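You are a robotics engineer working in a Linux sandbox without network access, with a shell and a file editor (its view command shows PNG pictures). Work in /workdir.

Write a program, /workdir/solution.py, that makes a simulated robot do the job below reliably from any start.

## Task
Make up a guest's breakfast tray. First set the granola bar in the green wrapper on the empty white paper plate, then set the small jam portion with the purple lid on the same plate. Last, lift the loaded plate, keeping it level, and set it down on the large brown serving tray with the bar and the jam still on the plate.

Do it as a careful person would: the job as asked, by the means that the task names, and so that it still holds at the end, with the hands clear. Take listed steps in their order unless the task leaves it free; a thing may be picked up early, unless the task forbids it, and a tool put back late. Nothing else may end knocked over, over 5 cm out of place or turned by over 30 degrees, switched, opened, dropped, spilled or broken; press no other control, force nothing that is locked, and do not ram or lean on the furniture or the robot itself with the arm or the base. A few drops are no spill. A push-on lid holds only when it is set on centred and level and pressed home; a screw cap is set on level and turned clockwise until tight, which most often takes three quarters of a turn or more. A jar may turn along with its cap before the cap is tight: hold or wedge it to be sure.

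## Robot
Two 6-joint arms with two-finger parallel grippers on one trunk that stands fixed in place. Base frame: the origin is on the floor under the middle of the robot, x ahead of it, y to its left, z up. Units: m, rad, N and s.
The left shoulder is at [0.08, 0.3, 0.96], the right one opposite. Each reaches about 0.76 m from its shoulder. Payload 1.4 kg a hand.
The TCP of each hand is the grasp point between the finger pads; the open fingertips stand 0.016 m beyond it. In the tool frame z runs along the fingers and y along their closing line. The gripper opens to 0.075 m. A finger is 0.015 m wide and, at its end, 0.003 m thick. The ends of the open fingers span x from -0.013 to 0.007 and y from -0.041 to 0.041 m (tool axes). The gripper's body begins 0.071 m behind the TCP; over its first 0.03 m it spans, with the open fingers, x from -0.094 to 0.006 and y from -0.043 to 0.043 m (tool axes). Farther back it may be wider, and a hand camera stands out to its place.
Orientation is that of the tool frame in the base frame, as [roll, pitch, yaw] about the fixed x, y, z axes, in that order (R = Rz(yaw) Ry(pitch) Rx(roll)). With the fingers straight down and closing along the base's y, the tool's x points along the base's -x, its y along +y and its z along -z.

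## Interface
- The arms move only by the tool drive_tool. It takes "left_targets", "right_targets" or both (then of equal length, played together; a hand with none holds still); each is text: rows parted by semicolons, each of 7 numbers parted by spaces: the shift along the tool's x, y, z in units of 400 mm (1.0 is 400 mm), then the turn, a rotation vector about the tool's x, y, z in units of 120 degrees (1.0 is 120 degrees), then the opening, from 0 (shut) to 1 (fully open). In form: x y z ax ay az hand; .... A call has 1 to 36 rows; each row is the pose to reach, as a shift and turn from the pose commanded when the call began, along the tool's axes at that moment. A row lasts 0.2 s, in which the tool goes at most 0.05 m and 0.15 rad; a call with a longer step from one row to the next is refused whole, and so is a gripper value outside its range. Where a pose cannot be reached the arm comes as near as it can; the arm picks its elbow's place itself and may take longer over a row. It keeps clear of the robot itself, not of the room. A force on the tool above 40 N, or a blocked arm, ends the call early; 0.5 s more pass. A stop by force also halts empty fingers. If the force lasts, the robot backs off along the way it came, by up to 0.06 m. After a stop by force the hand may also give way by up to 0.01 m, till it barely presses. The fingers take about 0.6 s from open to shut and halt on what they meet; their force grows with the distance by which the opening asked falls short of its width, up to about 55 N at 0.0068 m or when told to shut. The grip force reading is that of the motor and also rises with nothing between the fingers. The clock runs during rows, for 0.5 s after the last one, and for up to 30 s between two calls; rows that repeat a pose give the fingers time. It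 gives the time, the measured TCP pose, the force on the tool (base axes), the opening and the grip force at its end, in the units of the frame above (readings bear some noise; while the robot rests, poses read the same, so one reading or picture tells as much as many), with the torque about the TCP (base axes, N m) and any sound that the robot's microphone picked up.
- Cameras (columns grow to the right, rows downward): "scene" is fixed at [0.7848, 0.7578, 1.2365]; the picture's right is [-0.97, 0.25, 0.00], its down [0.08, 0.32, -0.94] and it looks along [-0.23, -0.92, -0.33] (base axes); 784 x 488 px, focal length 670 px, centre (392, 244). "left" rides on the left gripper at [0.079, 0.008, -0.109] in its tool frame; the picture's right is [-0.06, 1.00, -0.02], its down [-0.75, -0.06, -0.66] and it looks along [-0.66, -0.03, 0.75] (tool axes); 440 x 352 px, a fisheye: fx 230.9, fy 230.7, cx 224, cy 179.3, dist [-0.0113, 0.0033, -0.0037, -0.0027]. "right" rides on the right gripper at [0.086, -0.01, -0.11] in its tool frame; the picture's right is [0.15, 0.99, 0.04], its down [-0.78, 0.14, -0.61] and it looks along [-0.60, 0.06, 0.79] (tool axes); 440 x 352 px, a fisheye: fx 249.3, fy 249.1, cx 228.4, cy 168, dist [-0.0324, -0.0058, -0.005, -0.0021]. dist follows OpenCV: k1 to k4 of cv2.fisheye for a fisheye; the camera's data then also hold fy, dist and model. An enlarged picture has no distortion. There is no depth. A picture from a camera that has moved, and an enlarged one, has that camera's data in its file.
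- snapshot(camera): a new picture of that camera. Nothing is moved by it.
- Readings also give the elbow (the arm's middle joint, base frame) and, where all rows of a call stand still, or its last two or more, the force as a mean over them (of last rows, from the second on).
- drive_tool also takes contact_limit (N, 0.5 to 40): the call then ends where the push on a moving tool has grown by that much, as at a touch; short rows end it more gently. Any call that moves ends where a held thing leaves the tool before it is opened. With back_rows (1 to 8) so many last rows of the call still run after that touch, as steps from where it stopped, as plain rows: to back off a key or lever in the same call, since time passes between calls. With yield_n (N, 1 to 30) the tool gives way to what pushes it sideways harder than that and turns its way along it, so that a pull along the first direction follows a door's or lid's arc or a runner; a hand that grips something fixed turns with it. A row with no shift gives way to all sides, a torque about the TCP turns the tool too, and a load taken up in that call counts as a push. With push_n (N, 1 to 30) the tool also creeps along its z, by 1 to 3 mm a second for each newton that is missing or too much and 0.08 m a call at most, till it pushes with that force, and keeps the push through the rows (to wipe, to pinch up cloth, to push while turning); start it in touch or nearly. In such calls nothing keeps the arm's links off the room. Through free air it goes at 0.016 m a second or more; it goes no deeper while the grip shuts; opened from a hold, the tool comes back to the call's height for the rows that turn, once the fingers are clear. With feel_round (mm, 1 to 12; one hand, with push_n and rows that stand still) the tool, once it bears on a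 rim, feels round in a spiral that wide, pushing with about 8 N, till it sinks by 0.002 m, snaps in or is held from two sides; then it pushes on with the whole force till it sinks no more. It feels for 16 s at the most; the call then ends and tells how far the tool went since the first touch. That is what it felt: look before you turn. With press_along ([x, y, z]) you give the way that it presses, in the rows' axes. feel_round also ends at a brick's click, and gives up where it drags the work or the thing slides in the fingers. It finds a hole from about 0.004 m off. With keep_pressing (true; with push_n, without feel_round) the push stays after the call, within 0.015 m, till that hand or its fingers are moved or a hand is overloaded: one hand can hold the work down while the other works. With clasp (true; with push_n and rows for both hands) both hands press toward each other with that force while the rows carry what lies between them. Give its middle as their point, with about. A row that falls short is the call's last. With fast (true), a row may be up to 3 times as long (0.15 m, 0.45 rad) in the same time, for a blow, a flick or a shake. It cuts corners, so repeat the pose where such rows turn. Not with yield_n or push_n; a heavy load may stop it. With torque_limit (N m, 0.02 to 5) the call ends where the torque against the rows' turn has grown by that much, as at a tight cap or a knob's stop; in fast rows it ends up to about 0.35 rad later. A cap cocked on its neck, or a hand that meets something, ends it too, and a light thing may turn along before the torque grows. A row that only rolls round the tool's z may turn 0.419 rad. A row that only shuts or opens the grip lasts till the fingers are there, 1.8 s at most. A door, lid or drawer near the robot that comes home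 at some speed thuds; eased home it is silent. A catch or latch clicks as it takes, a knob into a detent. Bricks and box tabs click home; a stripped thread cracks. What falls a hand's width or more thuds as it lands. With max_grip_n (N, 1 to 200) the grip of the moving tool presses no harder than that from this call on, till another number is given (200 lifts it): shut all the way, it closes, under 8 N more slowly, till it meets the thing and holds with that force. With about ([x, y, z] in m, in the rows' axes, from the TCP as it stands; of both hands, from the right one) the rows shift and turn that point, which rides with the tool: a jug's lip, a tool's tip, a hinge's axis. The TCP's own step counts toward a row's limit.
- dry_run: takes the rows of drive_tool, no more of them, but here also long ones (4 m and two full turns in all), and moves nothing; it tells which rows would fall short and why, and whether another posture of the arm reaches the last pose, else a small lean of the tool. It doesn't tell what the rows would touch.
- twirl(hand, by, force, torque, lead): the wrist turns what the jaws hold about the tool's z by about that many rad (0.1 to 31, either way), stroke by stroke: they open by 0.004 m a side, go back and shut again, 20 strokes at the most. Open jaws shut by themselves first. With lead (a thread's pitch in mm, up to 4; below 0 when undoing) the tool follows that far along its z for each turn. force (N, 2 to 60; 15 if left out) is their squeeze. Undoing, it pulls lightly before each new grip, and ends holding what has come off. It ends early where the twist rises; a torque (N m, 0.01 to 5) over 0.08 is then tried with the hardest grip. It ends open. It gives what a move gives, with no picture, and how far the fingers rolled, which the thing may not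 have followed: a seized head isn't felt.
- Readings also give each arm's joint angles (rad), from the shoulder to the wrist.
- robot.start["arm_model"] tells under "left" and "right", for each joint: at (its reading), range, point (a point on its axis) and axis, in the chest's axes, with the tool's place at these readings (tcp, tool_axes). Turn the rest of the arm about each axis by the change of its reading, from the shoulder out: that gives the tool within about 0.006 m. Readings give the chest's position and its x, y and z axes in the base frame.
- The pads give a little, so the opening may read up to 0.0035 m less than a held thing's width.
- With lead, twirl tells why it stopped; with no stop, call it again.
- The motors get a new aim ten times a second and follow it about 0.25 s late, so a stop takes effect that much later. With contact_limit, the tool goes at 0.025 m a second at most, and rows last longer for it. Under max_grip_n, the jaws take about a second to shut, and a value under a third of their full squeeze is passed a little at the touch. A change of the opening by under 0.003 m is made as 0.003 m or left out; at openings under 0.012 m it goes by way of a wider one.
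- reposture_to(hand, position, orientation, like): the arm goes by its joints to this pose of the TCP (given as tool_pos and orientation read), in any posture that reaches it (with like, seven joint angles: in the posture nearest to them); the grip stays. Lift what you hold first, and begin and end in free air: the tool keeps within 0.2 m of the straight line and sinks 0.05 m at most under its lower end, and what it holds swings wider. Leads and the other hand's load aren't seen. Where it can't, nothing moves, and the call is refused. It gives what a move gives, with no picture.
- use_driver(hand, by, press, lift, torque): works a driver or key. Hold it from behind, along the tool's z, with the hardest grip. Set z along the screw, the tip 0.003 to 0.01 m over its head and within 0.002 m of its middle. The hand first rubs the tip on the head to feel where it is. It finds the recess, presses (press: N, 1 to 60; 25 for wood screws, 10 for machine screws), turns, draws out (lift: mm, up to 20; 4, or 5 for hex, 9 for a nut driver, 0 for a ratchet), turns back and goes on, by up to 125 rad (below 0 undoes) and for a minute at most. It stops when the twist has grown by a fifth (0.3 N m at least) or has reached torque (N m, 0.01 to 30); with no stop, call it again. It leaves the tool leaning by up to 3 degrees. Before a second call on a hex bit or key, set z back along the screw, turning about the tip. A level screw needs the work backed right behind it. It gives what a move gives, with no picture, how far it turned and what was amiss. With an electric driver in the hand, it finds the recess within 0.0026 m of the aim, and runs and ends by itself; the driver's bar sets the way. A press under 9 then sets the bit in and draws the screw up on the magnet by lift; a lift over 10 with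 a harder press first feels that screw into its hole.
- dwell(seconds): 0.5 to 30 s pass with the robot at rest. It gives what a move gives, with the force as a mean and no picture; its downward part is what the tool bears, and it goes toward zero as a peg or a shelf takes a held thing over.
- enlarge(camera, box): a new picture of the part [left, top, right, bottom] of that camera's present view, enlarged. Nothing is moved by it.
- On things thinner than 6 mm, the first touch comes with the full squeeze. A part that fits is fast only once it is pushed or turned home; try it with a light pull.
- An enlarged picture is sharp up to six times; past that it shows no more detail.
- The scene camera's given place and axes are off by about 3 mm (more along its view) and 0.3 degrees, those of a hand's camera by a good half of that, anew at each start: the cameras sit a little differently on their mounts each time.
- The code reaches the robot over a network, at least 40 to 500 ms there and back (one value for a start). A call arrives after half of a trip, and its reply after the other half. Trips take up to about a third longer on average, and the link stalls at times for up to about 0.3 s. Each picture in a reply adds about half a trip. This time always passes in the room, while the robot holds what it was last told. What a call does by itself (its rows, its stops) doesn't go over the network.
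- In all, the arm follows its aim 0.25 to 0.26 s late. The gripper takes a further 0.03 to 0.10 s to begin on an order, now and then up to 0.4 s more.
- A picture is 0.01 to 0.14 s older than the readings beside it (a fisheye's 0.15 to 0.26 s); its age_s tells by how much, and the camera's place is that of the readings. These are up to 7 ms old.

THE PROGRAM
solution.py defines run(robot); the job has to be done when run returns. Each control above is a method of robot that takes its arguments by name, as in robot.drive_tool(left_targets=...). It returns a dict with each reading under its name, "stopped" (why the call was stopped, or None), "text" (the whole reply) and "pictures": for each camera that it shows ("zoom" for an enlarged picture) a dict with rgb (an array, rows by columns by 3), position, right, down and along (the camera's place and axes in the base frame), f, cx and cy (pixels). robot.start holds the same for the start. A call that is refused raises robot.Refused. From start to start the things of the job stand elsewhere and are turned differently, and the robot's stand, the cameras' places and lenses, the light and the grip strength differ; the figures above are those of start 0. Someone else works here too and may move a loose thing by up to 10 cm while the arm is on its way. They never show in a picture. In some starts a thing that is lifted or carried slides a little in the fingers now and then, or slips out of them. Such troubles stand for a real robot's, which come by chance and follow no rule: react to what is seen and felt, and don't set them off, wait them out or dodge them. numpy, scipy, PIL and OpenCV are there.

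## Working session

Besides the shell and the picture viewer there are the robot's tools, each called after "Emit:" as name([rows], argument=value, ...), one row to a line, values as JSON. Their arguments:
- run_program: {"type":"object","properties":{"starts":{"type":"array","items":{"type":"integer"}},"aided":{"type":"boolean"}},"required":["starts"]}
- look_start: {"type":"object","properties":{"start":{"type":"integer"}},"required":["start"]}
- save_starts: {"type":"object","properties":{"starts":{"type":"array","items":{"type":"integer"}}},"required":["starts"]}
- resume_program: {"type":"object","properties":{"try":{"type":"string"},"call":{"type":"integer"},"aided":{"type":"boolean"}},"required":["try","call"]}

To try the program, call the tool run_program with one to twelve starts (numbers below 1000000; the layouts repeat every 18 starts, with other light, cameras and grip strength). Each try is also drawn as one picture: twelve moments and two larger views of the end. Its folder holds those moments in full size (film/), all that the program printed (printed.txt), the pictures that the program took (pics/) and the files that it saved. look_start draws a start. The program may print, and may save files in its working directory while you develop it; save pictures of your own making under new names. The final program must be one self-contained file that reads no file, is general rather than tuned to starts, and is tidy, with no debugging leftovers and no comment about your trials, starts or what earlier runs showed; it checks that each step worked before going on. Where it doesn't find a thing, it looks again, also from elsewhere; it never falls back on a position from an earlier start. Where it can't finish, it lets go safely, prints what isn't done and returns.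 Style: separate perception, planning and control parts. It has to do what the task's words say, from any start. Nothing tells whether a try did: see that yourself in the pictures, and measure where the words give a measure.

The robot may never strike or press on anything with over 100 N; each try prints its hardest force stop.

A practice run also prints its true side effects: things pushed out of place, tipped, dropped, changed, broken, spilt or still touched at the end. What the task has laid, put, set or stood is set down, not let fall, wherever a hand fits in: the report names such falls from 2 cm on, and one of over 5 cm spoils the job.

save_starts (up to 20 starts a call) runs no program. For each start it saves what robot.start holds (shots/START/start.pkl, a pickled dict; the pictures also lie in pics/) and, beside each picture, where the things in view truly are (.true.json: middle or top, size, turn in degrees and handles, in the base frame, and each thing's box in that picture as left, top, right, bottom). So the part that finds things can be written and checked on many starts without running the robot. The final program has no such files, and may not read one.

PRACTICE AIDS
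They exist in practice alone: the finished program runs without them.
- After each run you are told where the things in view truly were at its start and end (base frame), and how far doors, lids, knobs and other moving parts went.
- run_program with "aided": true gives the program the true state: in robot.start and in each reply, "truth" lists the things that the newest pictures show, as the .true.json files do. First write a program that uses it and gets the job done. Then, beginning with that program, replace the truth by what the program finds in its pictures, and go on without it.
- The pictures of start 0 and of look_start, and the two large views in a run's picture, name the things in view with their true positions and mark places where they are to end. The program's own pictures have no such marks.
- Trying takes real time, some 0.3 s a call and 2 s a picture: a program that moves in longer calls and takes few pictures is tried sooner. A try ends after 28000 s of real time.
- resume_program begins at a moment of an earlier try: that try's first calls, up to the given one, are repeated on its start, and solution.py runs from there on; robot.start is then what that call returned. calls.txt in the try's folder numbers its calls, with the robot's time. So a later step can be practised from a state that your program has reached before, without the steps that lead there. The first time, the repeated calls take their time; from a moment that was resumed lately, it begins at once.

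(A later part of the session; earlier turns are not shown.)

```bash
cd /workdir/dev && cat src/a_geometry.py src/b_perception.py
```

```text
"""Set the granola bar and the jam on the paper plate, then the plate on the serving tray.

The arms' readings are off by several degrees, so every approach is guided by the hand's own
camera: the outlines of the things in a picture tell where the hand truly is against them.
"""
from contextlib import suppress
from dataclasses import dataclass, replace
from itertools import product

import cv2
import numpy as np
from scipy.optimize import least_squares
from scipy.spatial.transform import Rotation

# ======================================================================================
# Geometry
# ======================================================================================

AHEAD, LEFT, UP = np.eye(3)
FINGERS_DOWN = np.diag([-1.0, 1.0, -1.0])
DEG = np.pi / 180


def turn(vector):
    """Rotation matrix of a rotation vector (or a stack of them)."""
    return Rotation.from_rotvec(vector).as_matrix()


def rotvec(matrix):
    return Rotation.from_matrix(matrix).as_rotvec()


def unit(v):
    return v / (np.linalg.norm(v, axis=-1, keepdims=True) + 1e-12)


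def heading(angle):
    return np.stack([np.cos(angle), np.sin(angle), np.zeros(np.shape(angle))], axis=-1)


def bearing(v):
    return np.arctan2(v[1], v[0])


def span(v):
    """Level length of a vector."""
    return np.hypot(v[..., 0], v[..., 1])


def wrap(angle, period=2 * np.pi):
    return (angle + period / 2) % period - period / 2


@dataclass
class Pose:
    """A rigid frame: its origin and its axes as columns."""
    p: np.ndarray
    R: np.ndarray

    def __call__(self, points):
        return np.asarray(points) @ self.R.T + self.p

    def __matmul__(self, other):
        return Pose(self(other.p), self.R @ other.R)

    def inverse(self):
        return Pose(-self.R.T @ self.p, self.R.T)

    def shifted(self, by):
        return Pose(self.p + by, self.R)

    def dipped(self, angle, pivot):
        """The pose turned about a point so that its z axis points lower by this angle."""
        dip = turn(angle * unit(np.cross(UP, self.R[:, 2])))
        return Pose(pivot + dip @ (self.p - pivot), dip @ self.R)

    def distance(self, other):
        """How far apart two poses are; a turn counts by the arc of a short lever."""
        return max(np.linalg.norm(other.p - self.p), 0.33 * np.linalg.norm(rotvec(self.R.T @ other.R)))

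    def toward(self, other, part):
        return Pose(self.p + part * (other.p - self.p),
                    self.R @ turn(part * rotvec(self.R.T @ other.R)))


class Kinematics:
    """Closed-form model of one arm: a swivel, three parallel hinges and a two-joint wrist."""
    JOINTS = [0, 1, 3, 4, 5, 6]

    def __init__(self, start, side):
        model, chest = start["arm_model"][side], np.array(start["chest position"])
        self.rest = np.array(model["at"])[self.JOINTS]
        self.limits = np.array(model["range"])[self.JOINTS]
        self.points = np.array(model["point"])[self.JOINTS] + chest
        self.axes = unit(np.array(model["axis"])[self.JOINTS])
        self.tool = Pose(np.array(model["tcp"]) + chest, turn(rotvec(np.array(model["tool_axes"]).T)))
        self.base = self.points[0]
        points, axes = self.points, self.axes
        wrist = points[4] + axes[4] * ((points[5] - points[4]) @ axes[4])
        self.wrist = self.tool.inverse()(wrist)
        self.links = np.linalg.norm(np.diff([*points[1:4], wrist], axis=0), axis=1)
        along = self.tool.R[:, 2]
        self.signs = np.sign([axes[0, 2], 1, 1, 1, axes[4] @ np.cross(along, axes[1]), axes[5] @ along])
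        self.zero = np.zeros(6)
        self.zero = self.rest - self.solve(self.tool.p, self.tool.R)[0]

    def solve(self, p, R):
        """Joint angles for tool poses (stacks allowed), and the reach that is left to spare."""
        upper, fore, hand = self.links
        wrist = p + R @ self.wrist - self.base
        swivel = np.arctan2(wrist[..., 1], wrist[..., 0])
        local = turn(-swivel[..., None] * UP) @ R
        slope = np.arctan2(local[..., 0, 2], local[..., 2, 2]) % (2 * np.pi)
        out = span(wrist) - hand * np.sin(slope) - span(self.points[1] - self.base)
        high = wrist[..., 2] - hand * np.cos(slope) - (self.points[1] - self.base)[2]
        reach = np.hypot(out, high)
        elbow = np.arccos(np.clip((reach ** 2 - upper ** 2 - fore ** 2) / (2 * upper * fore), -1, 1))
        shoulder = np.arctan2(out, high) - np.arctan2(fore * np.sin(elbow), upper + fore * np.cos(elbow))
        pin = np.sin(slope)[..., None] * local[..., 2, :] - np.cos(slope)[..., None] * local[..., 0, :]
        angles = np.stack([swivel, shoulder, elbow, slope - shoulder - elbow,
                           np.arcsin(np.clip(local[..., 1, 2], -1, 1)),
                           np.arctan2(pin[..., 1], -pin[..., 0])], axis=-1)
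        return self.zero + self.signs * angles, upper + fore - reach

    def slack(self, p, R):
        """About how many metres the poses lie inside what the arm can do (below 0: outside)."""
        angles, spare = self.solve(p, R)
        room = np.minimum(angles - self.limits[:, 0], self.limits[:, 1] - angles).min(axis=-1)
        return np.minimum(spare, 0.15 * room)


# The gripper, in tool axes. A finger's corners are given with y counted from its inner face.
FULL_OPENING = 0.075
FINGERTIP = np.array([[x, y, 0.016] for x in (-0.004, 0.007) for y in (0, 0.003)])
FINGER = np.array([*FINGERTIP, [0.007, 0, -0.06], [0.007, 0.028, -0.06], [0.007, 0.028, -0.047],
                   [-0.05, 0.028, -0.05], [-0.06, 0, -0.06]])
PALM = np.array(list(product((-0.094, 0.008), (-0.055, 0.055), (-0.05, -0.13))))


def finger_points(corners, width):
    """These corners on both fingers at the given opening, one array a finger."""
    return [(corners + LEFT * width / 2) * [1, side, 1] for side in (1, -1)]


# ======================================================================================
# Perception
# ======================================================================================

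PLATE_RADIUS, PLATE_WELL, PLATE_HEIGHT, PLATE_FLOOR = 0.1075, 0.074, 0.017, 0.006
TRAY_SIZE, TRAY_WALL, TRAY_FLOOR = np.array([0.4, 0.3, 0.018]), 0.014, 0.008
BAR_SIZE = np.array([0.109, 0.034, 0.0155])
JAM_SIZE = np.array([0.0505, 0.037, 0.014])
RING = 60
FAINT, BOLD = 0.003, 0.025      # edges on white and others: change of brightness, as a share per pixel
CLEAR = 0.7                     # the share of an edge in view that shows when it is found beyond doubt
UNSEEN = 0.2                    # what a hidden stretch of an edge counts for
REVERSED = 0.7                  # and one whose shading is the other way round, as on white against white


def plate_shape():
    """The plate's rim."""
    return np.array([PLATE_RADIUS * heading(k * 2 * np.pi / RING) + PLATE_HEIGHT * UP for k in range(RING)])


def tray_shape(corner=0.025):
    """The tray's rim, then its foot."""
    ring = []
    for k, signs in enumerate([(1, 1, 2), (-1, 1, 2), (-1, -1, 2), (1, -1, 2)]):
        centre = (TRAY_SIZE / 2 - [corner, corner, 0]) * signs
        ring += [centre + corner * heading(a * DEG) for a in np.linspace(90 * k, 90 * k + 90, 7)]
    ring = np.array(ring + ring[:1])
    way = np.r_[0, np.cumsum(span(np.diff(ring, axis=0)))]
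    even = np.linspace(0, way[-1], RING, endpoint=False)
    rim = np.stack([np.interp(even, way, ring[:, k]) for k in range(3)], axis=1)
    return np.concatenate([rim, rim * [*(1 - 2 * TRAY_WALL / TRAY_SIZE[:2]), 0]])


def bar_shape(rounding=0.007):
    ball = unit(np.array([d for d in product((0, 0.45, 1), repeat=3) if max(d) == 1]))
    corner = BAR_SIZE / 2 - rounding + rounding * ball
    return np.concatenate([corner * signs for signs in product((-1, 1), repeat=3)]) + UP * BAR_SIZE / 2


def jam_shape():
    return np.array([JAM_SIZE * [x, y, 1] for x in (-0.5, 0.5) for y in (-0.5, 0.5)])


X, Y, Z, YAW, SCALE, TILT_X, TILT_Y = range(7)


def placed(shape, state):
    """A shape's points in the base frame, for one state or a stack of them."""
    state = np.asarray(state)
    tilt = np.stack([state[..., TILT_X], state[..., TILT_Y], 0 * state[..., X]], axis=-1)
    axes = turn(tilt) @ turn(state[..., YAW, None] * UP)
    return state[..., None, :3] + state[..., SCALE, None, None] * (shape @ np.swapaxes(axes, -1, -2))


class View:
    """One picture with its camera."""
    BINS = 24

    def __init__(self, picture):
        self.data = picture
        self.rgb = picture["rgb"].astype(np.float32)
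        self.size = np.array(self.rgb.shape[1::-1])
        self.camera = Pose(np.array(picture["position"]),
                           np.array([picture[k] for k in ("right", "down", "along")]).T)
        self.focal = np.array([picture["f"], picture.get("fy", picture["f"])])
        self.centre = np.array([picture["cx"], picture["cy"]])
        self.fisheye = picture.get("model") == "fisheye"
        self.hidden = np.ones(self.rgb.shape[:2], np.uint8)
        self.hidden[3:-3, 3:-3] = 0
        if self.fisheye:
            unlit = (cv2.blur(self.rgb.max(axis=2), (5, 5)) < 9).astype(np.uint8)
            self.hidden |= cv2.dilate(unlit, np.ones((13, 13), np.uint8))
        self.burnt = cv2.erode(cv2.blur(self.rgb.min(axis=2), (3, 3)), np.ones((5, 5), np.uint8)) > 249
        self.brightness = np.log(cv2.GaussianBlur(self.rgb.mean(axis=2), (0, 0), 1.0) + 20)
        self.edge_maps = {}

    def project(self, points):
        d = (points - self.camera.p) @ self.camera.R
        off = span(d) + 1e-9
        angle = np.arctan2(off, d[..., 2])
        if self.fisheye:
            radius = angle * np.polyval([*self.data["dist"][::-1], 1], np.minimum(angle, 1.2) ** 2)
        else:
            radius = np.tan(np.minimum(angle, 1.4))
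        return self.centre + self.focal * d[..., :2] * (radius / off)[..., None]

    def rays(self, pixels):
        """Unit directions (base frame) through these pixels."""
        flat = (np.asarray(pixels, float) - self.centre) / self.focal
        radius = span(flat) + 1e-9
        if self.fisheye:
            table = np.linspace(0, 1.2, 100)
            angle = np.interp(radius, table * np.polyval([*self.data["dist"][::-1], 1], table ** 2), table)
        else:
            angle = np.arctan(radius)
        sideways = flat * (np.sin(angle) / radius)[..., None]
        return np.concatenate([sideways, np.cos(angle)[..., None]], axis=-1) @ self.camera.R.T

    def index(self, pixels):
        whole = np.clip(np.rint(pixels), 0, self.size - 1).astype(int)
        return whole[..., 1], whole[..., 0]

    def shows(self, pixels):
        return self.hidden[self.index(pixels)] == 0

    def shows_edges(self, pixels):
        return self.shows(pixels) & ~self.burnt[self.index(pixels)]

    def hide(self, points, margin=5):
        """Mark the picture of a convex body as covering what lies behind it."""
        hull = cv2.convexHull(np.rint(self.project(points)).astype(np.int32))
        cv2.fillConvexPoly(self.hidden, hull, 1)
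        cv2.polylines(self.hidden, [hull], True, 1, 2 * margin)

    def sharp_falls(self, way, faintest):
        """How clearly the picture darkens in a sharp step along a direction, and against it.

        Soft shadows do not count, and faint steps only where the picture is about white.
        """
        normal, tangent = heading(way)[:2], heading(way + np.pi / 2)[:2]
        offsets = np.stack(np.meshgrid(*[np.arange(-7, 8)] * 2), axis=-1)
        streak = np.exp(-(offsets @ normal / 0.7) ** 2 - (offsets @ tangent / 4) ** 2)
        fall = np.stack(np.gradient(cv2.filter2D(-self.brightness, -1, streak / streak.sum()))[::-1], axis=-1)
        across = fall @ normal
        step = np.rint(4 * normal[::-1]).astype(int)
        beside = (np.roll(across, step, (0, 1)) + np.roll(across, -step, (0, 1))) / 2
        sharp = np.clip(np.abs(across) - np.sign(across) * beside, 0, np.abs(across))
        darkness = np.quantile(self.brightness, 0.95) - self.brightness
        needed = np.clip(FAINT * np.exp(3 * darkness), faintest, BOLD)
        clear = sharp ** 2 / (sharp ** 2 + needed ** 2) * (unit(fall) @ normal) ** 16
        return clear * (across > 0), clear * (across < 0)

    def edges(self, spread, faintest):
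        """For each direction, how clearly the picture darkens that way within `spread` pixels."""
        if (spread, faintest) not in self.edge_maps:
            if spread == 0:
                halves = [self.sharp_falls(k * 2 * np.pi / self.BINS, faintest) for k in range(self.BINS // 2)]
                maps = np.concatenate(list(zip(*halves)))
            else:
                disc = cv2.getStructuringElement(cv2.MORPH_ELLIPSE, (2 * spread + 1,) * 2)
                maps = [cv2.GaussianBlur(cv2.dilate(cv2.GaussianBlur(m, (0, 0), 1.2), disc), (0, 0), spread / 2)
                        for m in self.edges(0, faintest)]
            self.edge_maps[spread, faintest] = np.array(maps, np.float32)
        return self.edge_maps[spread, faintest]


def outward(ring):
    """Outward normals of closed rings of pixels."""
    along = unit(np.roll(ring, -1, axis=-2) - np.roll(ring, 1, axis=-2))
    normals = along[..., ::-1] * [1, -1]
    facing = (normals * (ring - ring.mean(axis=-2, keepdims=True))).sum(axis=(-1, -2), keepdims=True)
    return normals * np.sign(facing)


def silhouette(pixels):
    """The outer edge of one ring of pixels, or of two rings that lie one over the other."""
    upper, lower = pixels[..., :RING, :], pixels[..., RING:, :]
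    if not lower.size:
        return upper
    return np.where(((lower - upper) * outward(upper)).sum(axis=-1, keepdims=True) > 0, lower, upper)


def ring_score(view, ring, polarity, spread):
    """The share of a ring that runs along edges: darker outside (polarity 1) or inside (-1)."""
    normals = polarity * outward(ring)
    bins = np.rint(np.arctan2(normals[..., 1], normals[..., 0]) * view.BINS / (2 * np.pi)).astype(int)
    edges = view.edges(spread, FAINT if polarity > 0 else BOLD)
    due, reversed_ = (edges[((bins + k) % view.BINS, *view.index(ring))] for k in (0, view.BINS // 2))
    return np.where(view.shows_edges(ring), np.maximum(due, REVERSED * (polarity > 0) * reversed_), UNSEEN).mean(axis=-1)


def best_guess(score, unknowns, tries):
    """The z, taken as about standard normal, with the best score(z, spread): coarse to fine, by sampling."""
    random = np.random.default_rng(0)
    guesses = random.normal(size=(tries, unknowns)) * random.uniform(0.4, 1.3, (tries, 1))
    for spread, keep in ((8, 100), (8, 60), (4, 40), (4, 30), (2, 25), (2, 20), (1, 15), (1, 15), (0, 15), (0, 15)):
        best = guesses[np.argsort(0.002 * (guesses ** 2).sum(axis=1) - score(guesses, spread))[:keep]]
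        a, b, c = best[random.integers(keep, size=(3, 700))]
        jitter = (spread + 1) * 10 ** random.uniform(-3, -1.5, (700, 1)) * random.normal(size=a.shape)
        guesses = np.concatenate([best, a + np.maximum(random.uniform(-0.3, 0.8, (700, 1)), 0) * (b - c) + jitter])
    return guesses[0]


class EdgeMatch:
    """Points of a brightness edge that lie near a ring of pixels."""
    NOISE = 1.5

    def __init__(self, view, ring, polarity, reach):
        self.normals = outward(ring)
        steps = np.arange(-reach - 1, reach + 1.01, 0.25)
        tangents = self.normals[:, ::-1] * [-1, 1]
        grid = ring[:, None] + steps[:, None] * self.normals[:, None]
        profile = np.mean([cv2.remap(view.brightness, (grid + k * tangents[:, None]).astype(np.float32), None,
                                     cv2.INTER_CUBIC) for k in range(-3, 4)], axis=0)
        fall = polarity * (profile[:, :-8] - profile[:, 8:]) / 2
        fall = np.maximum(fall, -REVERSED ** 2 * (polarity > 0) * fall)
        peak = fall.argmax(axis=1)
        self.pixels = ring + steps[4:-4][peak, None] * self.normals
        self.used = ((peak > 0) & (peak < fall.shape[1] - 1) & (fall.max(axis=1) > FAINT)
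                     & view.shows(self.pixels) & view.shows(ring))

    def errors(self, pixels):
        return ((silhouette(pixels) - self.pixels) * self.normals).sum(axis=1)[self.used]


class PatchMatch:
    """The convex outline of a patch of colour, as its extent in each of many directions."""
    NOISE = 3.0
    WAYS = np.array([heading(a * DEG)[:2] for a in range(0, 360, 10)])

    def __init__(self, view, outline):
        self.outline = outline
        extent = outline @ self.WAYS.T
        self.extent = extent.max(axis=0)
        covered = cv2.dilate(view.hidden, np.ones((5, 5), np.uint8))[view.index(outline)] > 0
        self.used = ~((extent > self.extent - 0.5) & covered[:, None]).any(axis=0)
        self.middle = (outline.min(axis=0) + outline.max(axis=0)) / 2

    def errors(self, pixels):
        """Where the patch runs into something that hides it, the thing may reach farther."""
        beyond = (pixels @ self.WAYS.T).max(axis=0) - self.extent
        return np.where(self.used, beyond, np.minimum(beyond, 0))

    def mean_error(self, pixels):
        return np.abs(self.errors(pixels)).sum() / self.used.sum()


def colour_patches(view, colour, white):
    """Outlines of the green or purple patches in a picture, given the counter's colour in it."""
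    rgb = cv2.GaussianBlur(view.rgb, (0, 0), 0.7) / white
    red, green, blue = np.moveaxis(rgb, 2, 0)
    if colour == "green":
        tint = green - np.maximum(red, blue)
        sure = tint > 0.03 + 0.16 * green
    else:
        tint = (0.4 * red + 0.6 * blue) - green
        balanced = (red - green > 0.3 * (blue - green)) & (blue - green > 0.55 * (red - green))
        sure = (tint > 0.03 + 0.09 * green) & balanced
    sure = cv2.morphologyEx((sure & (view.hidden == 0)).astype(np.uint8), cv2.MORPH_CLOSE, np.ones((5, 5), np.uint8))
    count, labels, boxes, _ = cv2.connectedComponentsWithStats(sure)
    patches = []
    for label in 1 + np.argsort(-boxes[1:, 4])[:8]:
        left, top, wide, tall, area = boxes[label]
        if area < 20:
            break
        window = np.s_[max(top - 4, 0):top + tall + 4, max(left - 4, 0):left + wide + 4]
        core = (labels[window] == label).astype(np.uint8)
        cue = tint[window] / (rgb[window].mean(axis=2) + 0.6)
        level = 0.4 * np.median(cue[core > 0])
        cue = cue * cv2.dilate(core, np.ones((5, 5), np.uint8))
        fine = cv2.resize(cue.astype(np.float32), None, fx=4, fy=4, interpolation=cv2.INTER_LINEAR) > level
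        hull = cv2.convexHull(cv2.findNonZero(fine.astype(np.uint8)))[:, 0]
        patches.append(PatchMatch(view, (hull - 1.5) / 4 + [window[1].start, window[0].start]))
    return [patch for patch in patches if patch.used.mean() > 0.4]
```

```bash
cd /workdir/dev && cat src/c_world.py
```

```text
@dataclass(eq=False)
class Thing:
    """A thing of the job. Dishes are told by their edge's polarity, food by its colour."""
    name: str
    shape: np.ndarray
    size: np.ndarray
    polarity: int = 0
    colour: str = ""
    scale_doubt: float = 0.005
    state: np.ndarray = None

    @property
    def place(self):
        """The middle of its foot."""
        return self.state[:3]

    @property
    def pose(self):
        return Pose(self.place, turn([*self.state[TILT_X:], 0]) @ turn(self.state[YAW] * UP))


class Eye:
    """A camera, with an estimate of how it is tilted (about x and y) and raised against its readings."""

    def __init__(self, name, doubt):
        self.name, self.error, self.doubt = name, np.zeros(3), np.diag(np.square(doubt))

    def truly(self, pose):
        return Pose(pose.p + self.error[2] * UP, turn(self.error * [1, 1, 0]) @ pose.R)

    def as_read(self, pose):
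        return Pose(pose.p - self.error[2] * UP, turn(self.error * [-1, -1, 0]) @ pose.R)

    def age(self, joint_travel):
        """The error drifts as the arm changes its posture."""
        self.doubt = self.doubt + np.diag(np.square([0.9 * DEG, 0.9 * DEG, 0.005])) * min(0.1 + joint_travel, 2)


@dataclass
class Sighting:
    """A thing in one picture: its expected state, the doubt about that, and what the picture says."""
    thing: Thing
    expected: np.ndarray
    doubt: np.ndarray
    state: np.ndarray
    match: object = None


class Reader:
    """Finds things in one view, together with the error of the camera that took it."""

    def __init__(self, view, eye, pivot, counter):
        self.view, self.eye, self.pivot = view, eye, pivot
        self.root = np.linalg.cholesky(eye.doubt)
        self.error, self.doubt, self.misfit, self.found = eye.error, eye.doubt, 0.0, []
        self.white = self.counter_colour(counter)

    def counter_colour(self, height):
        """The colour that the white counter has in this picture."""
        grid = WORK_MIDDLE + WORK_HALF * np.array(list(product(np.linspace(-0.4, 1, 20), np.linspace(-1, 1, 60))))
        pixels = self.pixels(np.c_[grid, np.full(len(grid), height)], self.error)
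        pixels = pixels[self.view.shows(pixels)]
        colours = self.view.rgb[self.view.index(pixels)] if len(pixels) > 20 else self.view.rgb.reshape(-1, 3)
        light = colours.min(axis=1)
        return np.median(colours[light >= np.median(light)], axis=0) + 1

    def pixels(self, points, error):
        raised = error[..., None, 2:] * UP
        return self.view.project((points - self.pivot - raised) @ turn(error * [1, 1, 0]) + self.pivot)

    def outline(self, sighting, error):
        return self.pixels(placed(sighting.thing.shape, sighting.state), error)

    def on_level(self, pixels, height):
        """Where the rays through these pixels meet a level plane."""
        tilt = turn(self.error * [1, 1, 0])
        origin = self.pivot + tilt @ (self.view.camera.p - self.pivot) + self.error[2] * UP
        rays = self.view.rays(pixels) @ tilt.T
        return origin + rays * (height - origin[2]) / np.minimum(rays[..., 2:], -1e-3)

    def adjust(self, sightings, error):
        """Fit the sightings' states and the camera's error. Gives that error, its doubt and the misfit."""
        free = [s.doubt > 0 for s in sightings]

        def residuals(z):
            error, parts = self.eye.error + self.root @ z[:3], [z]
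            for s, mask, part in zip(sightings, free, np.split(z[3:], np.cumsum(np.sum(free, axis=1)))):
                s.state = s.expected.copy()
                s.state[mask] += s.doubt[mask] * part
                off = s.match.errors(self.outline(s, error))
                parts.append(off / s.match.NOISE / (1 + (2 * off / s.match.NOISE) ** 2) ** 0.25)
            return np.concatenate(parts)

        guess = [np.linalg.solve(self.root, error - self.eye.error)]
        guess += [(s.state - s.expected)[mask] / s.doubt[mask] for s, mask in zip(sightings, free)]
        fit = least_squares(residuals, np.concatenate(guess), method="lm", xtol=1e-5, ftol=1e-5)
        residuals(fit.x)
        doubt = self.root @ np.linalg.inv(fit.jac.T @ fit.jac)[:3, :3] @ self.root.T
        return self.eye.error + self.root @ fit.x[:3], doubt, fit.cost

    def find_dish(self, thing, plan):
        """Go through the steps of a search till a dish's edge is found clearly, else take the best find.

        The farther a find lies from where the dish was, the clearer it has to be.
        """
        finds = []
        for expected, doubt, tries in plan:
            sighting, misfit, shown, traced = self.trace_dish(thing, expected, doubt, tries)
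            moved = 0.11 if thing.state is None else span(sighting.state - thing.state)
            merit = traced - max(0.22, 0.35 * shown) - np.interp(moved, [0.02, 0.11, 0.16], [0, 0.08, 0.3])
            trace(thing.name, "shown", shown, "traced", traced, "merit", merit, sighting.state[:2])  #DBG
            if merit > 0:
                finds.append((merit, sighting, misfit))
                if traced > CLEAR * shown:
                    break
        return self.accept_best(finds)

    def trace_dish(self, thing, expected, doubt, tries):
        """Fit a dish's edge around its expected state.

        Gives the sighting, its misfit, and the shares of that edge that could show and that do.
        """
        view, spread = self.view, np.diag(doubt)[doubt > 0]

        def unpack(z):
            return expected + z[..., 3:] @ spread, self.error + z[..., :3] @ np.linalg.cholesky(self.doubt).T

        def score(z, blur):
            state, error = unpack(z)
            ring = silhouette(self.pixels(placed(thing.shape, state), error))
            spokes = ring - ring.mean(axis=1, keepdims=True)
            inner, outer, radii = ring - 0.15 * spokes, ring + 0.15 * spokes, span(spokes)
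            inside, outside = whiteness[view.index(inner)], whiteness[view.index(outer)]
            shade = inside if thing.polarity > 0 else (1 - inside) * outside
            right_shade = np.where(view.shows(inner), 0.4 + 0.6 * shade, 1).mean(axis=1)
            not_edge_on = np.interp(radii.min(axis=1) / radii.max(axis=1), [0.05, 0.2], [0, 1])
            return ring_score(view, ring, thing.polarity, blur) * right_shade * not_edge_on * in_work_area(state)

        whiteness = np.interp((view.rgb / self.white).min(axis=2), [0.4, 0.9], [0, 1])
        state, error = unpack(best_guess(score, 3 + len(spread), tries))
        sighting = Sighting(thing, expected, doubt, state)
        for reach in (3, 2):
            sighting.match = EdgeMatch(view, silhouette(self.outline(sighting, error)), thing.polarity, reach)
            error, _, misfit = self.adjust([sighting], error)
        ring = silhouette(self.outline(sighting, error))
        traced = ring_score(view, ring, thing.polarity, 0) - UNSEEN * (1 - view.shows(ring).mean())
        return sighting, misfit, view.shows_edges(ring).mean(), traced

    def still_there(self, food):
        """Whether a patch of its colour covers about the outline that a piece of food should have."""
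        outline = self.pixels(placed(food.shape, food.state), self.error)
        offs = [patch.mean_error(outline) for patch in colour_patches(self.view, food.colour, self.white)]
        trace("still there?", np.array(offs))  #DBG
        return min(offs, default=np.inf) < 10

    def find_food(self, thing, resting):
        """Look for a colour patch of the thing's size and shape; resting(thing, place) is how it would lie there.

        A partly hidden patch fits many poses; the more of it is hidden, the more the last known one is favoured.
        """
        finds = []
        for patch in colour_patches(self.view, thing.colour, self.white):
            top = resting(thing, self.pivot)[0][Z] + 0.8 * thing.size[2]
            place = self.on_level(patch.middle, top)
            if not in_work_area(place):
                continue
            footprint = self.on_level(patch.outline, top)[:, :2].astype(np.float32)
            _, (one, other), angle = cv2.minAreaRect(footprint)
            if not 0.5 < max(one, other) / thing.size[0] < 4:
                continue
            guesses = [(place, yaw * DEG, 1, 0) for yaw in (angle, angle + 90)]
            if thing.state is not None and not patch.used.all():
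                guesses.append((thing.place, thing.state[YAW], 0.1, 5 * (1 - patch.used.mean())))
            for spot, yaw, freedom, favour in guesses:
                state, doubt = resting(thing, spot)
                state[YAW] = yaw
                doubt[[X, Y, YAW]] *= freedom
                sighting = Sighting(thing, state, doubt, state, patch)
                error, _, misfit = self.adjust([sighting], self.error)
                off = patch.mean_error(self.outline(sighting, error))
                trace(thing.name, place, "misfit", misfit, "off", off, np.ptp(patch.outline, axis=0))  #DBG
                if misfit < 15 and off < 0.5 + 0.02 * np.ptp(patch.outline, axis=0).max():
                    finds.append((favour - misfit, sighting, misfit))
        return self.accept_best(finds)

    def accept_best(self, finds):
        """Of several finds of one thing (merit, sighting, misfit), add the best that agrees with the others."""
        return any(self.accept(sighting, misfit) for _, sighting, misfit in sorted(finds, key=lambda f: -f[0]))

    def accept(self, sighting, misfit_alone):
        """Add a sighting, if it agrees with the others on where the counter is."""
        error, doubt, misfit = self.adjust([*self.found, sighting], self.error)
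        trace(sighting.thing.name, "accept?", misfit - self.misfit - misfit_alone, "alone", misfit_alone)  #DBG
        if misfit > self.misfit + misfit_alone + 15:
            return False
        self.found.append(sighting)
        self.error, self.doubt, self.misfit = error, doubt, misfit
        return True

    def commit(self):
        """Fit all that was found at once, and keep the result. Gives the things seen."""
        if self.found:
            self.eye.error, self.eye.doubt, _ = self.adjust(self.found, self.error)
        for s in self.found:
            s.thing.state = s.state
            if any(other.thing.polarity for other in self.found):
                s.thing.scale_doubt = min(s.thing.scale_doubt, 0.025)
        return {s.thing for s in self.found}


WORK_MIDDLE, WORK_HALF = np.array([0.62, 0.0]), np.array([0.28, 0.68])


def in_work_area(place):
    return (np.abs(place[..., :2] - WORK_MIDDLE) < WORK_HALF).all(axis=-1)


class World:
    """What is known of the counter and the four things on it."""

    def __init__(self, shoulder_height):
        self.plate = Thing("plate", plate_shape(), np.array([2 * PLATE_RADIUS] * 2 + [PLATE_HEIGHT]), polarity=1)
        self.tray = Thing("tray", tray_shape(), TRAY_SIZE, polarity=-1, scale_doubt=0.01)
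        self.bar = Thing("granola bar", bar_shape(), BAR_SIZE, colour="green", scale_doubt=0.02)
        self.jam = Thing("jam portion", jam_shape(), JAM_SIZE, colour="purple", scale_doubt=0.06)
        self.food = [self.bar, self.jam]
        self.counter = shoulder_height - 0.1

    def ground(self, points, dishes=None):
        """The height of what lies under these points: counter, tray or plate."""
        height = np.full(points.shape[:-1], self.counter)
        for dish in (self.tray, self.plate) if dishes is None else dishes:
            if dish.state is None:
                continue
            inset = self.inset(dish, points)
            wall, floor = (PLATE_RADIUS - PLATE_WELL, PLATE_FLOOR) if dish is self.plate else (TRAY_WALL, TRAY_FLOOR)
            top = dish.place[2] + np.interp(inset, [0, wall], [dish.size[2], floor])
            height = np.where(inset >= 0, np.maximum(top, height), height)
        return height

    def inset(self, thing, points):
        """How far inside a thing's edge these points lie, seen from above."""
        local = (points - thing.place) @ turn(thing.state[YAW] * UP)
        if thing is self.plate:
            return PLATE_RADIUS - span(local)
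        beyond = np.abs(local[..., :2]) - thing.state[SCALE] * thing.size[:2] / 2
        return -span(np.maximum(beyond, 0)) - np.minimum(beyond.max(axis=-1), 0)

    def lies_on(self, thing, dish, wholly=False):
        """Whether a thing is known to lie on a dish. Food may jut over the rim, unless `wholly` is asked."""
        if thing.state is None or dish.state is None:
            return False
        if wholly or thing is self.plate:
            return self.inset(dish, placed(thing.shape, thing.state)).min() > -0.003
        return self.inset(dish, thing.place) > 0.014

    def resting(self, food, place):
        """The state of a piece of food that lies at this place, and the doubt about it."""
        height = float(self.ground(place))
        scale = 1.0 if food.state is None or food is self.bar else food.state[SCALE]
        on_dish = height > self.counter
        lift, tilt = (0.003, 3 * DEG) if on_dish else (0.001, 0)
        return (np.array([*place[:2], height, 0, scale, 0, 0]),
                np.array([0.1, 0.1, lift, 1, food.scale_doubt, tilt, tilt]))

    def load_of(self, dish):
        return [food for food in self.food if self.lies_on(food, dish)]

    def carry_plate(self, place):
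        """Take it that the plate has come to this place, with its load."""
        by = place - self.plate.place
        for thing in (*self.load_of(self.plate), self.plate):
            thing.state[:3] += by

    def search_plan(self, dish, thorough):
        """Where to look for a dish, nearest first: expected state, doubt and number of samples."""
        turns, lift, tilt = dish is self.tray, 0, 0
        if dish.state is not None:
            last = np.array([*dish.place[:2], self.counter, dish.state[YAW], 1, 0, 0])
            if dish is self.plate and self.lies_on(dish, self.tray):
                last[Z], lift, tilt = self.counter + TRAY_FLOOR, 0.002, DEG
            elif dish is self.plate and self.tray.state is not None and self.inset(self.tray, dish.place) > -0.094:
                last[Z], lift, tilt = self.counter + TRAY_FLOOR, 0.008, 5 * DEG
            yield last, np.array([0.015, 0.015, lift, 0.05 * turns, dish.scale_doubt, tilt, tilt]), 3000
            if thorough:
                yield last, np.array([0.07, 0.07, lift, 0.3 * turns, dish.scale_doubt, tilt, tilt]), 25000
        if thorough:
            anywhere = np.array([*WORK_MIDDLE, self.counter, 0, 1, 0, 0])
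            doubt = np.array([*0.6 * WORK_HALF, 0, 1.5 * turns, dish.scale_doubt, 0, 0])
            yield anywhere, doubt, 40000

    def read(self, view, eye, pivot, wanted, ignored=()):
        """Update the things that this view shows; those wanted are sought everywhere. Gives those seen."""
        reader = Reader(view, eye, pivot, self.counter)
        riders = {food: food.place - self.plate.place for food in self.load_of(self.plate)}
        for dish in [self.plate] + [self.tray] * (self.tray in wanted):
            if dish not in ignored and reader.find_dish(dish, self.search_plan(dish, dish in wanted)):
                dish.state = reader.found[-1].state
        for food in self.food:
            if food in riders:
                food.state[:3] = self.plate.place + riders[food]
            if food not in ignored:
                reader.find_food(food, self.resting)
        seen = reader.commit()
        record(self, reader, wanted, ignored, None)  #DBG
        return seen

    def read_held_plate(self, view, hand, held):
        """The plate's pose in tool axes: `held`, unless it is clearly seen to have swivelled or slid in the pinch."""
        closing = hand.R[:, 1] * np.sign(hand.R[2, 1])
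        tilt = np.arccos(closing[2]) * unit(np.cross(UP, closing))
        pinch = replace(self.plate, state=np.array([*hand.p, 0, 1, *tilt[:2]]))
        in_pinch = pinch.pose.inverse() @ hand @ held
        pinch.shape = in_pinch(self.plate.shape)
        reader = Reader(view, Eye("hand", [0.2 * DEG, 0.2 * DEG, 0.001]), hand.p, self.counter)
        doubt = np.array([0.004, 0.004, 0.003, 9 * DEG, 0, 2 * DEG, 2 * DEG])
        sighting, _, shown, traced = reader.trace_dish(pinch, pinch.state, doubt, 8000)
        pinch.state = sighting.state
        reader.found = [sighting]; trace("held shown", shown, "traced", traced); record(self, reader, [], [], (hand.p, hand.R, held.p, held.R))  #DBG
        return hand.inverse() @ pinch.pose @ in_pinch if traced > max(CLEAR * shown, 0.36) else held
```

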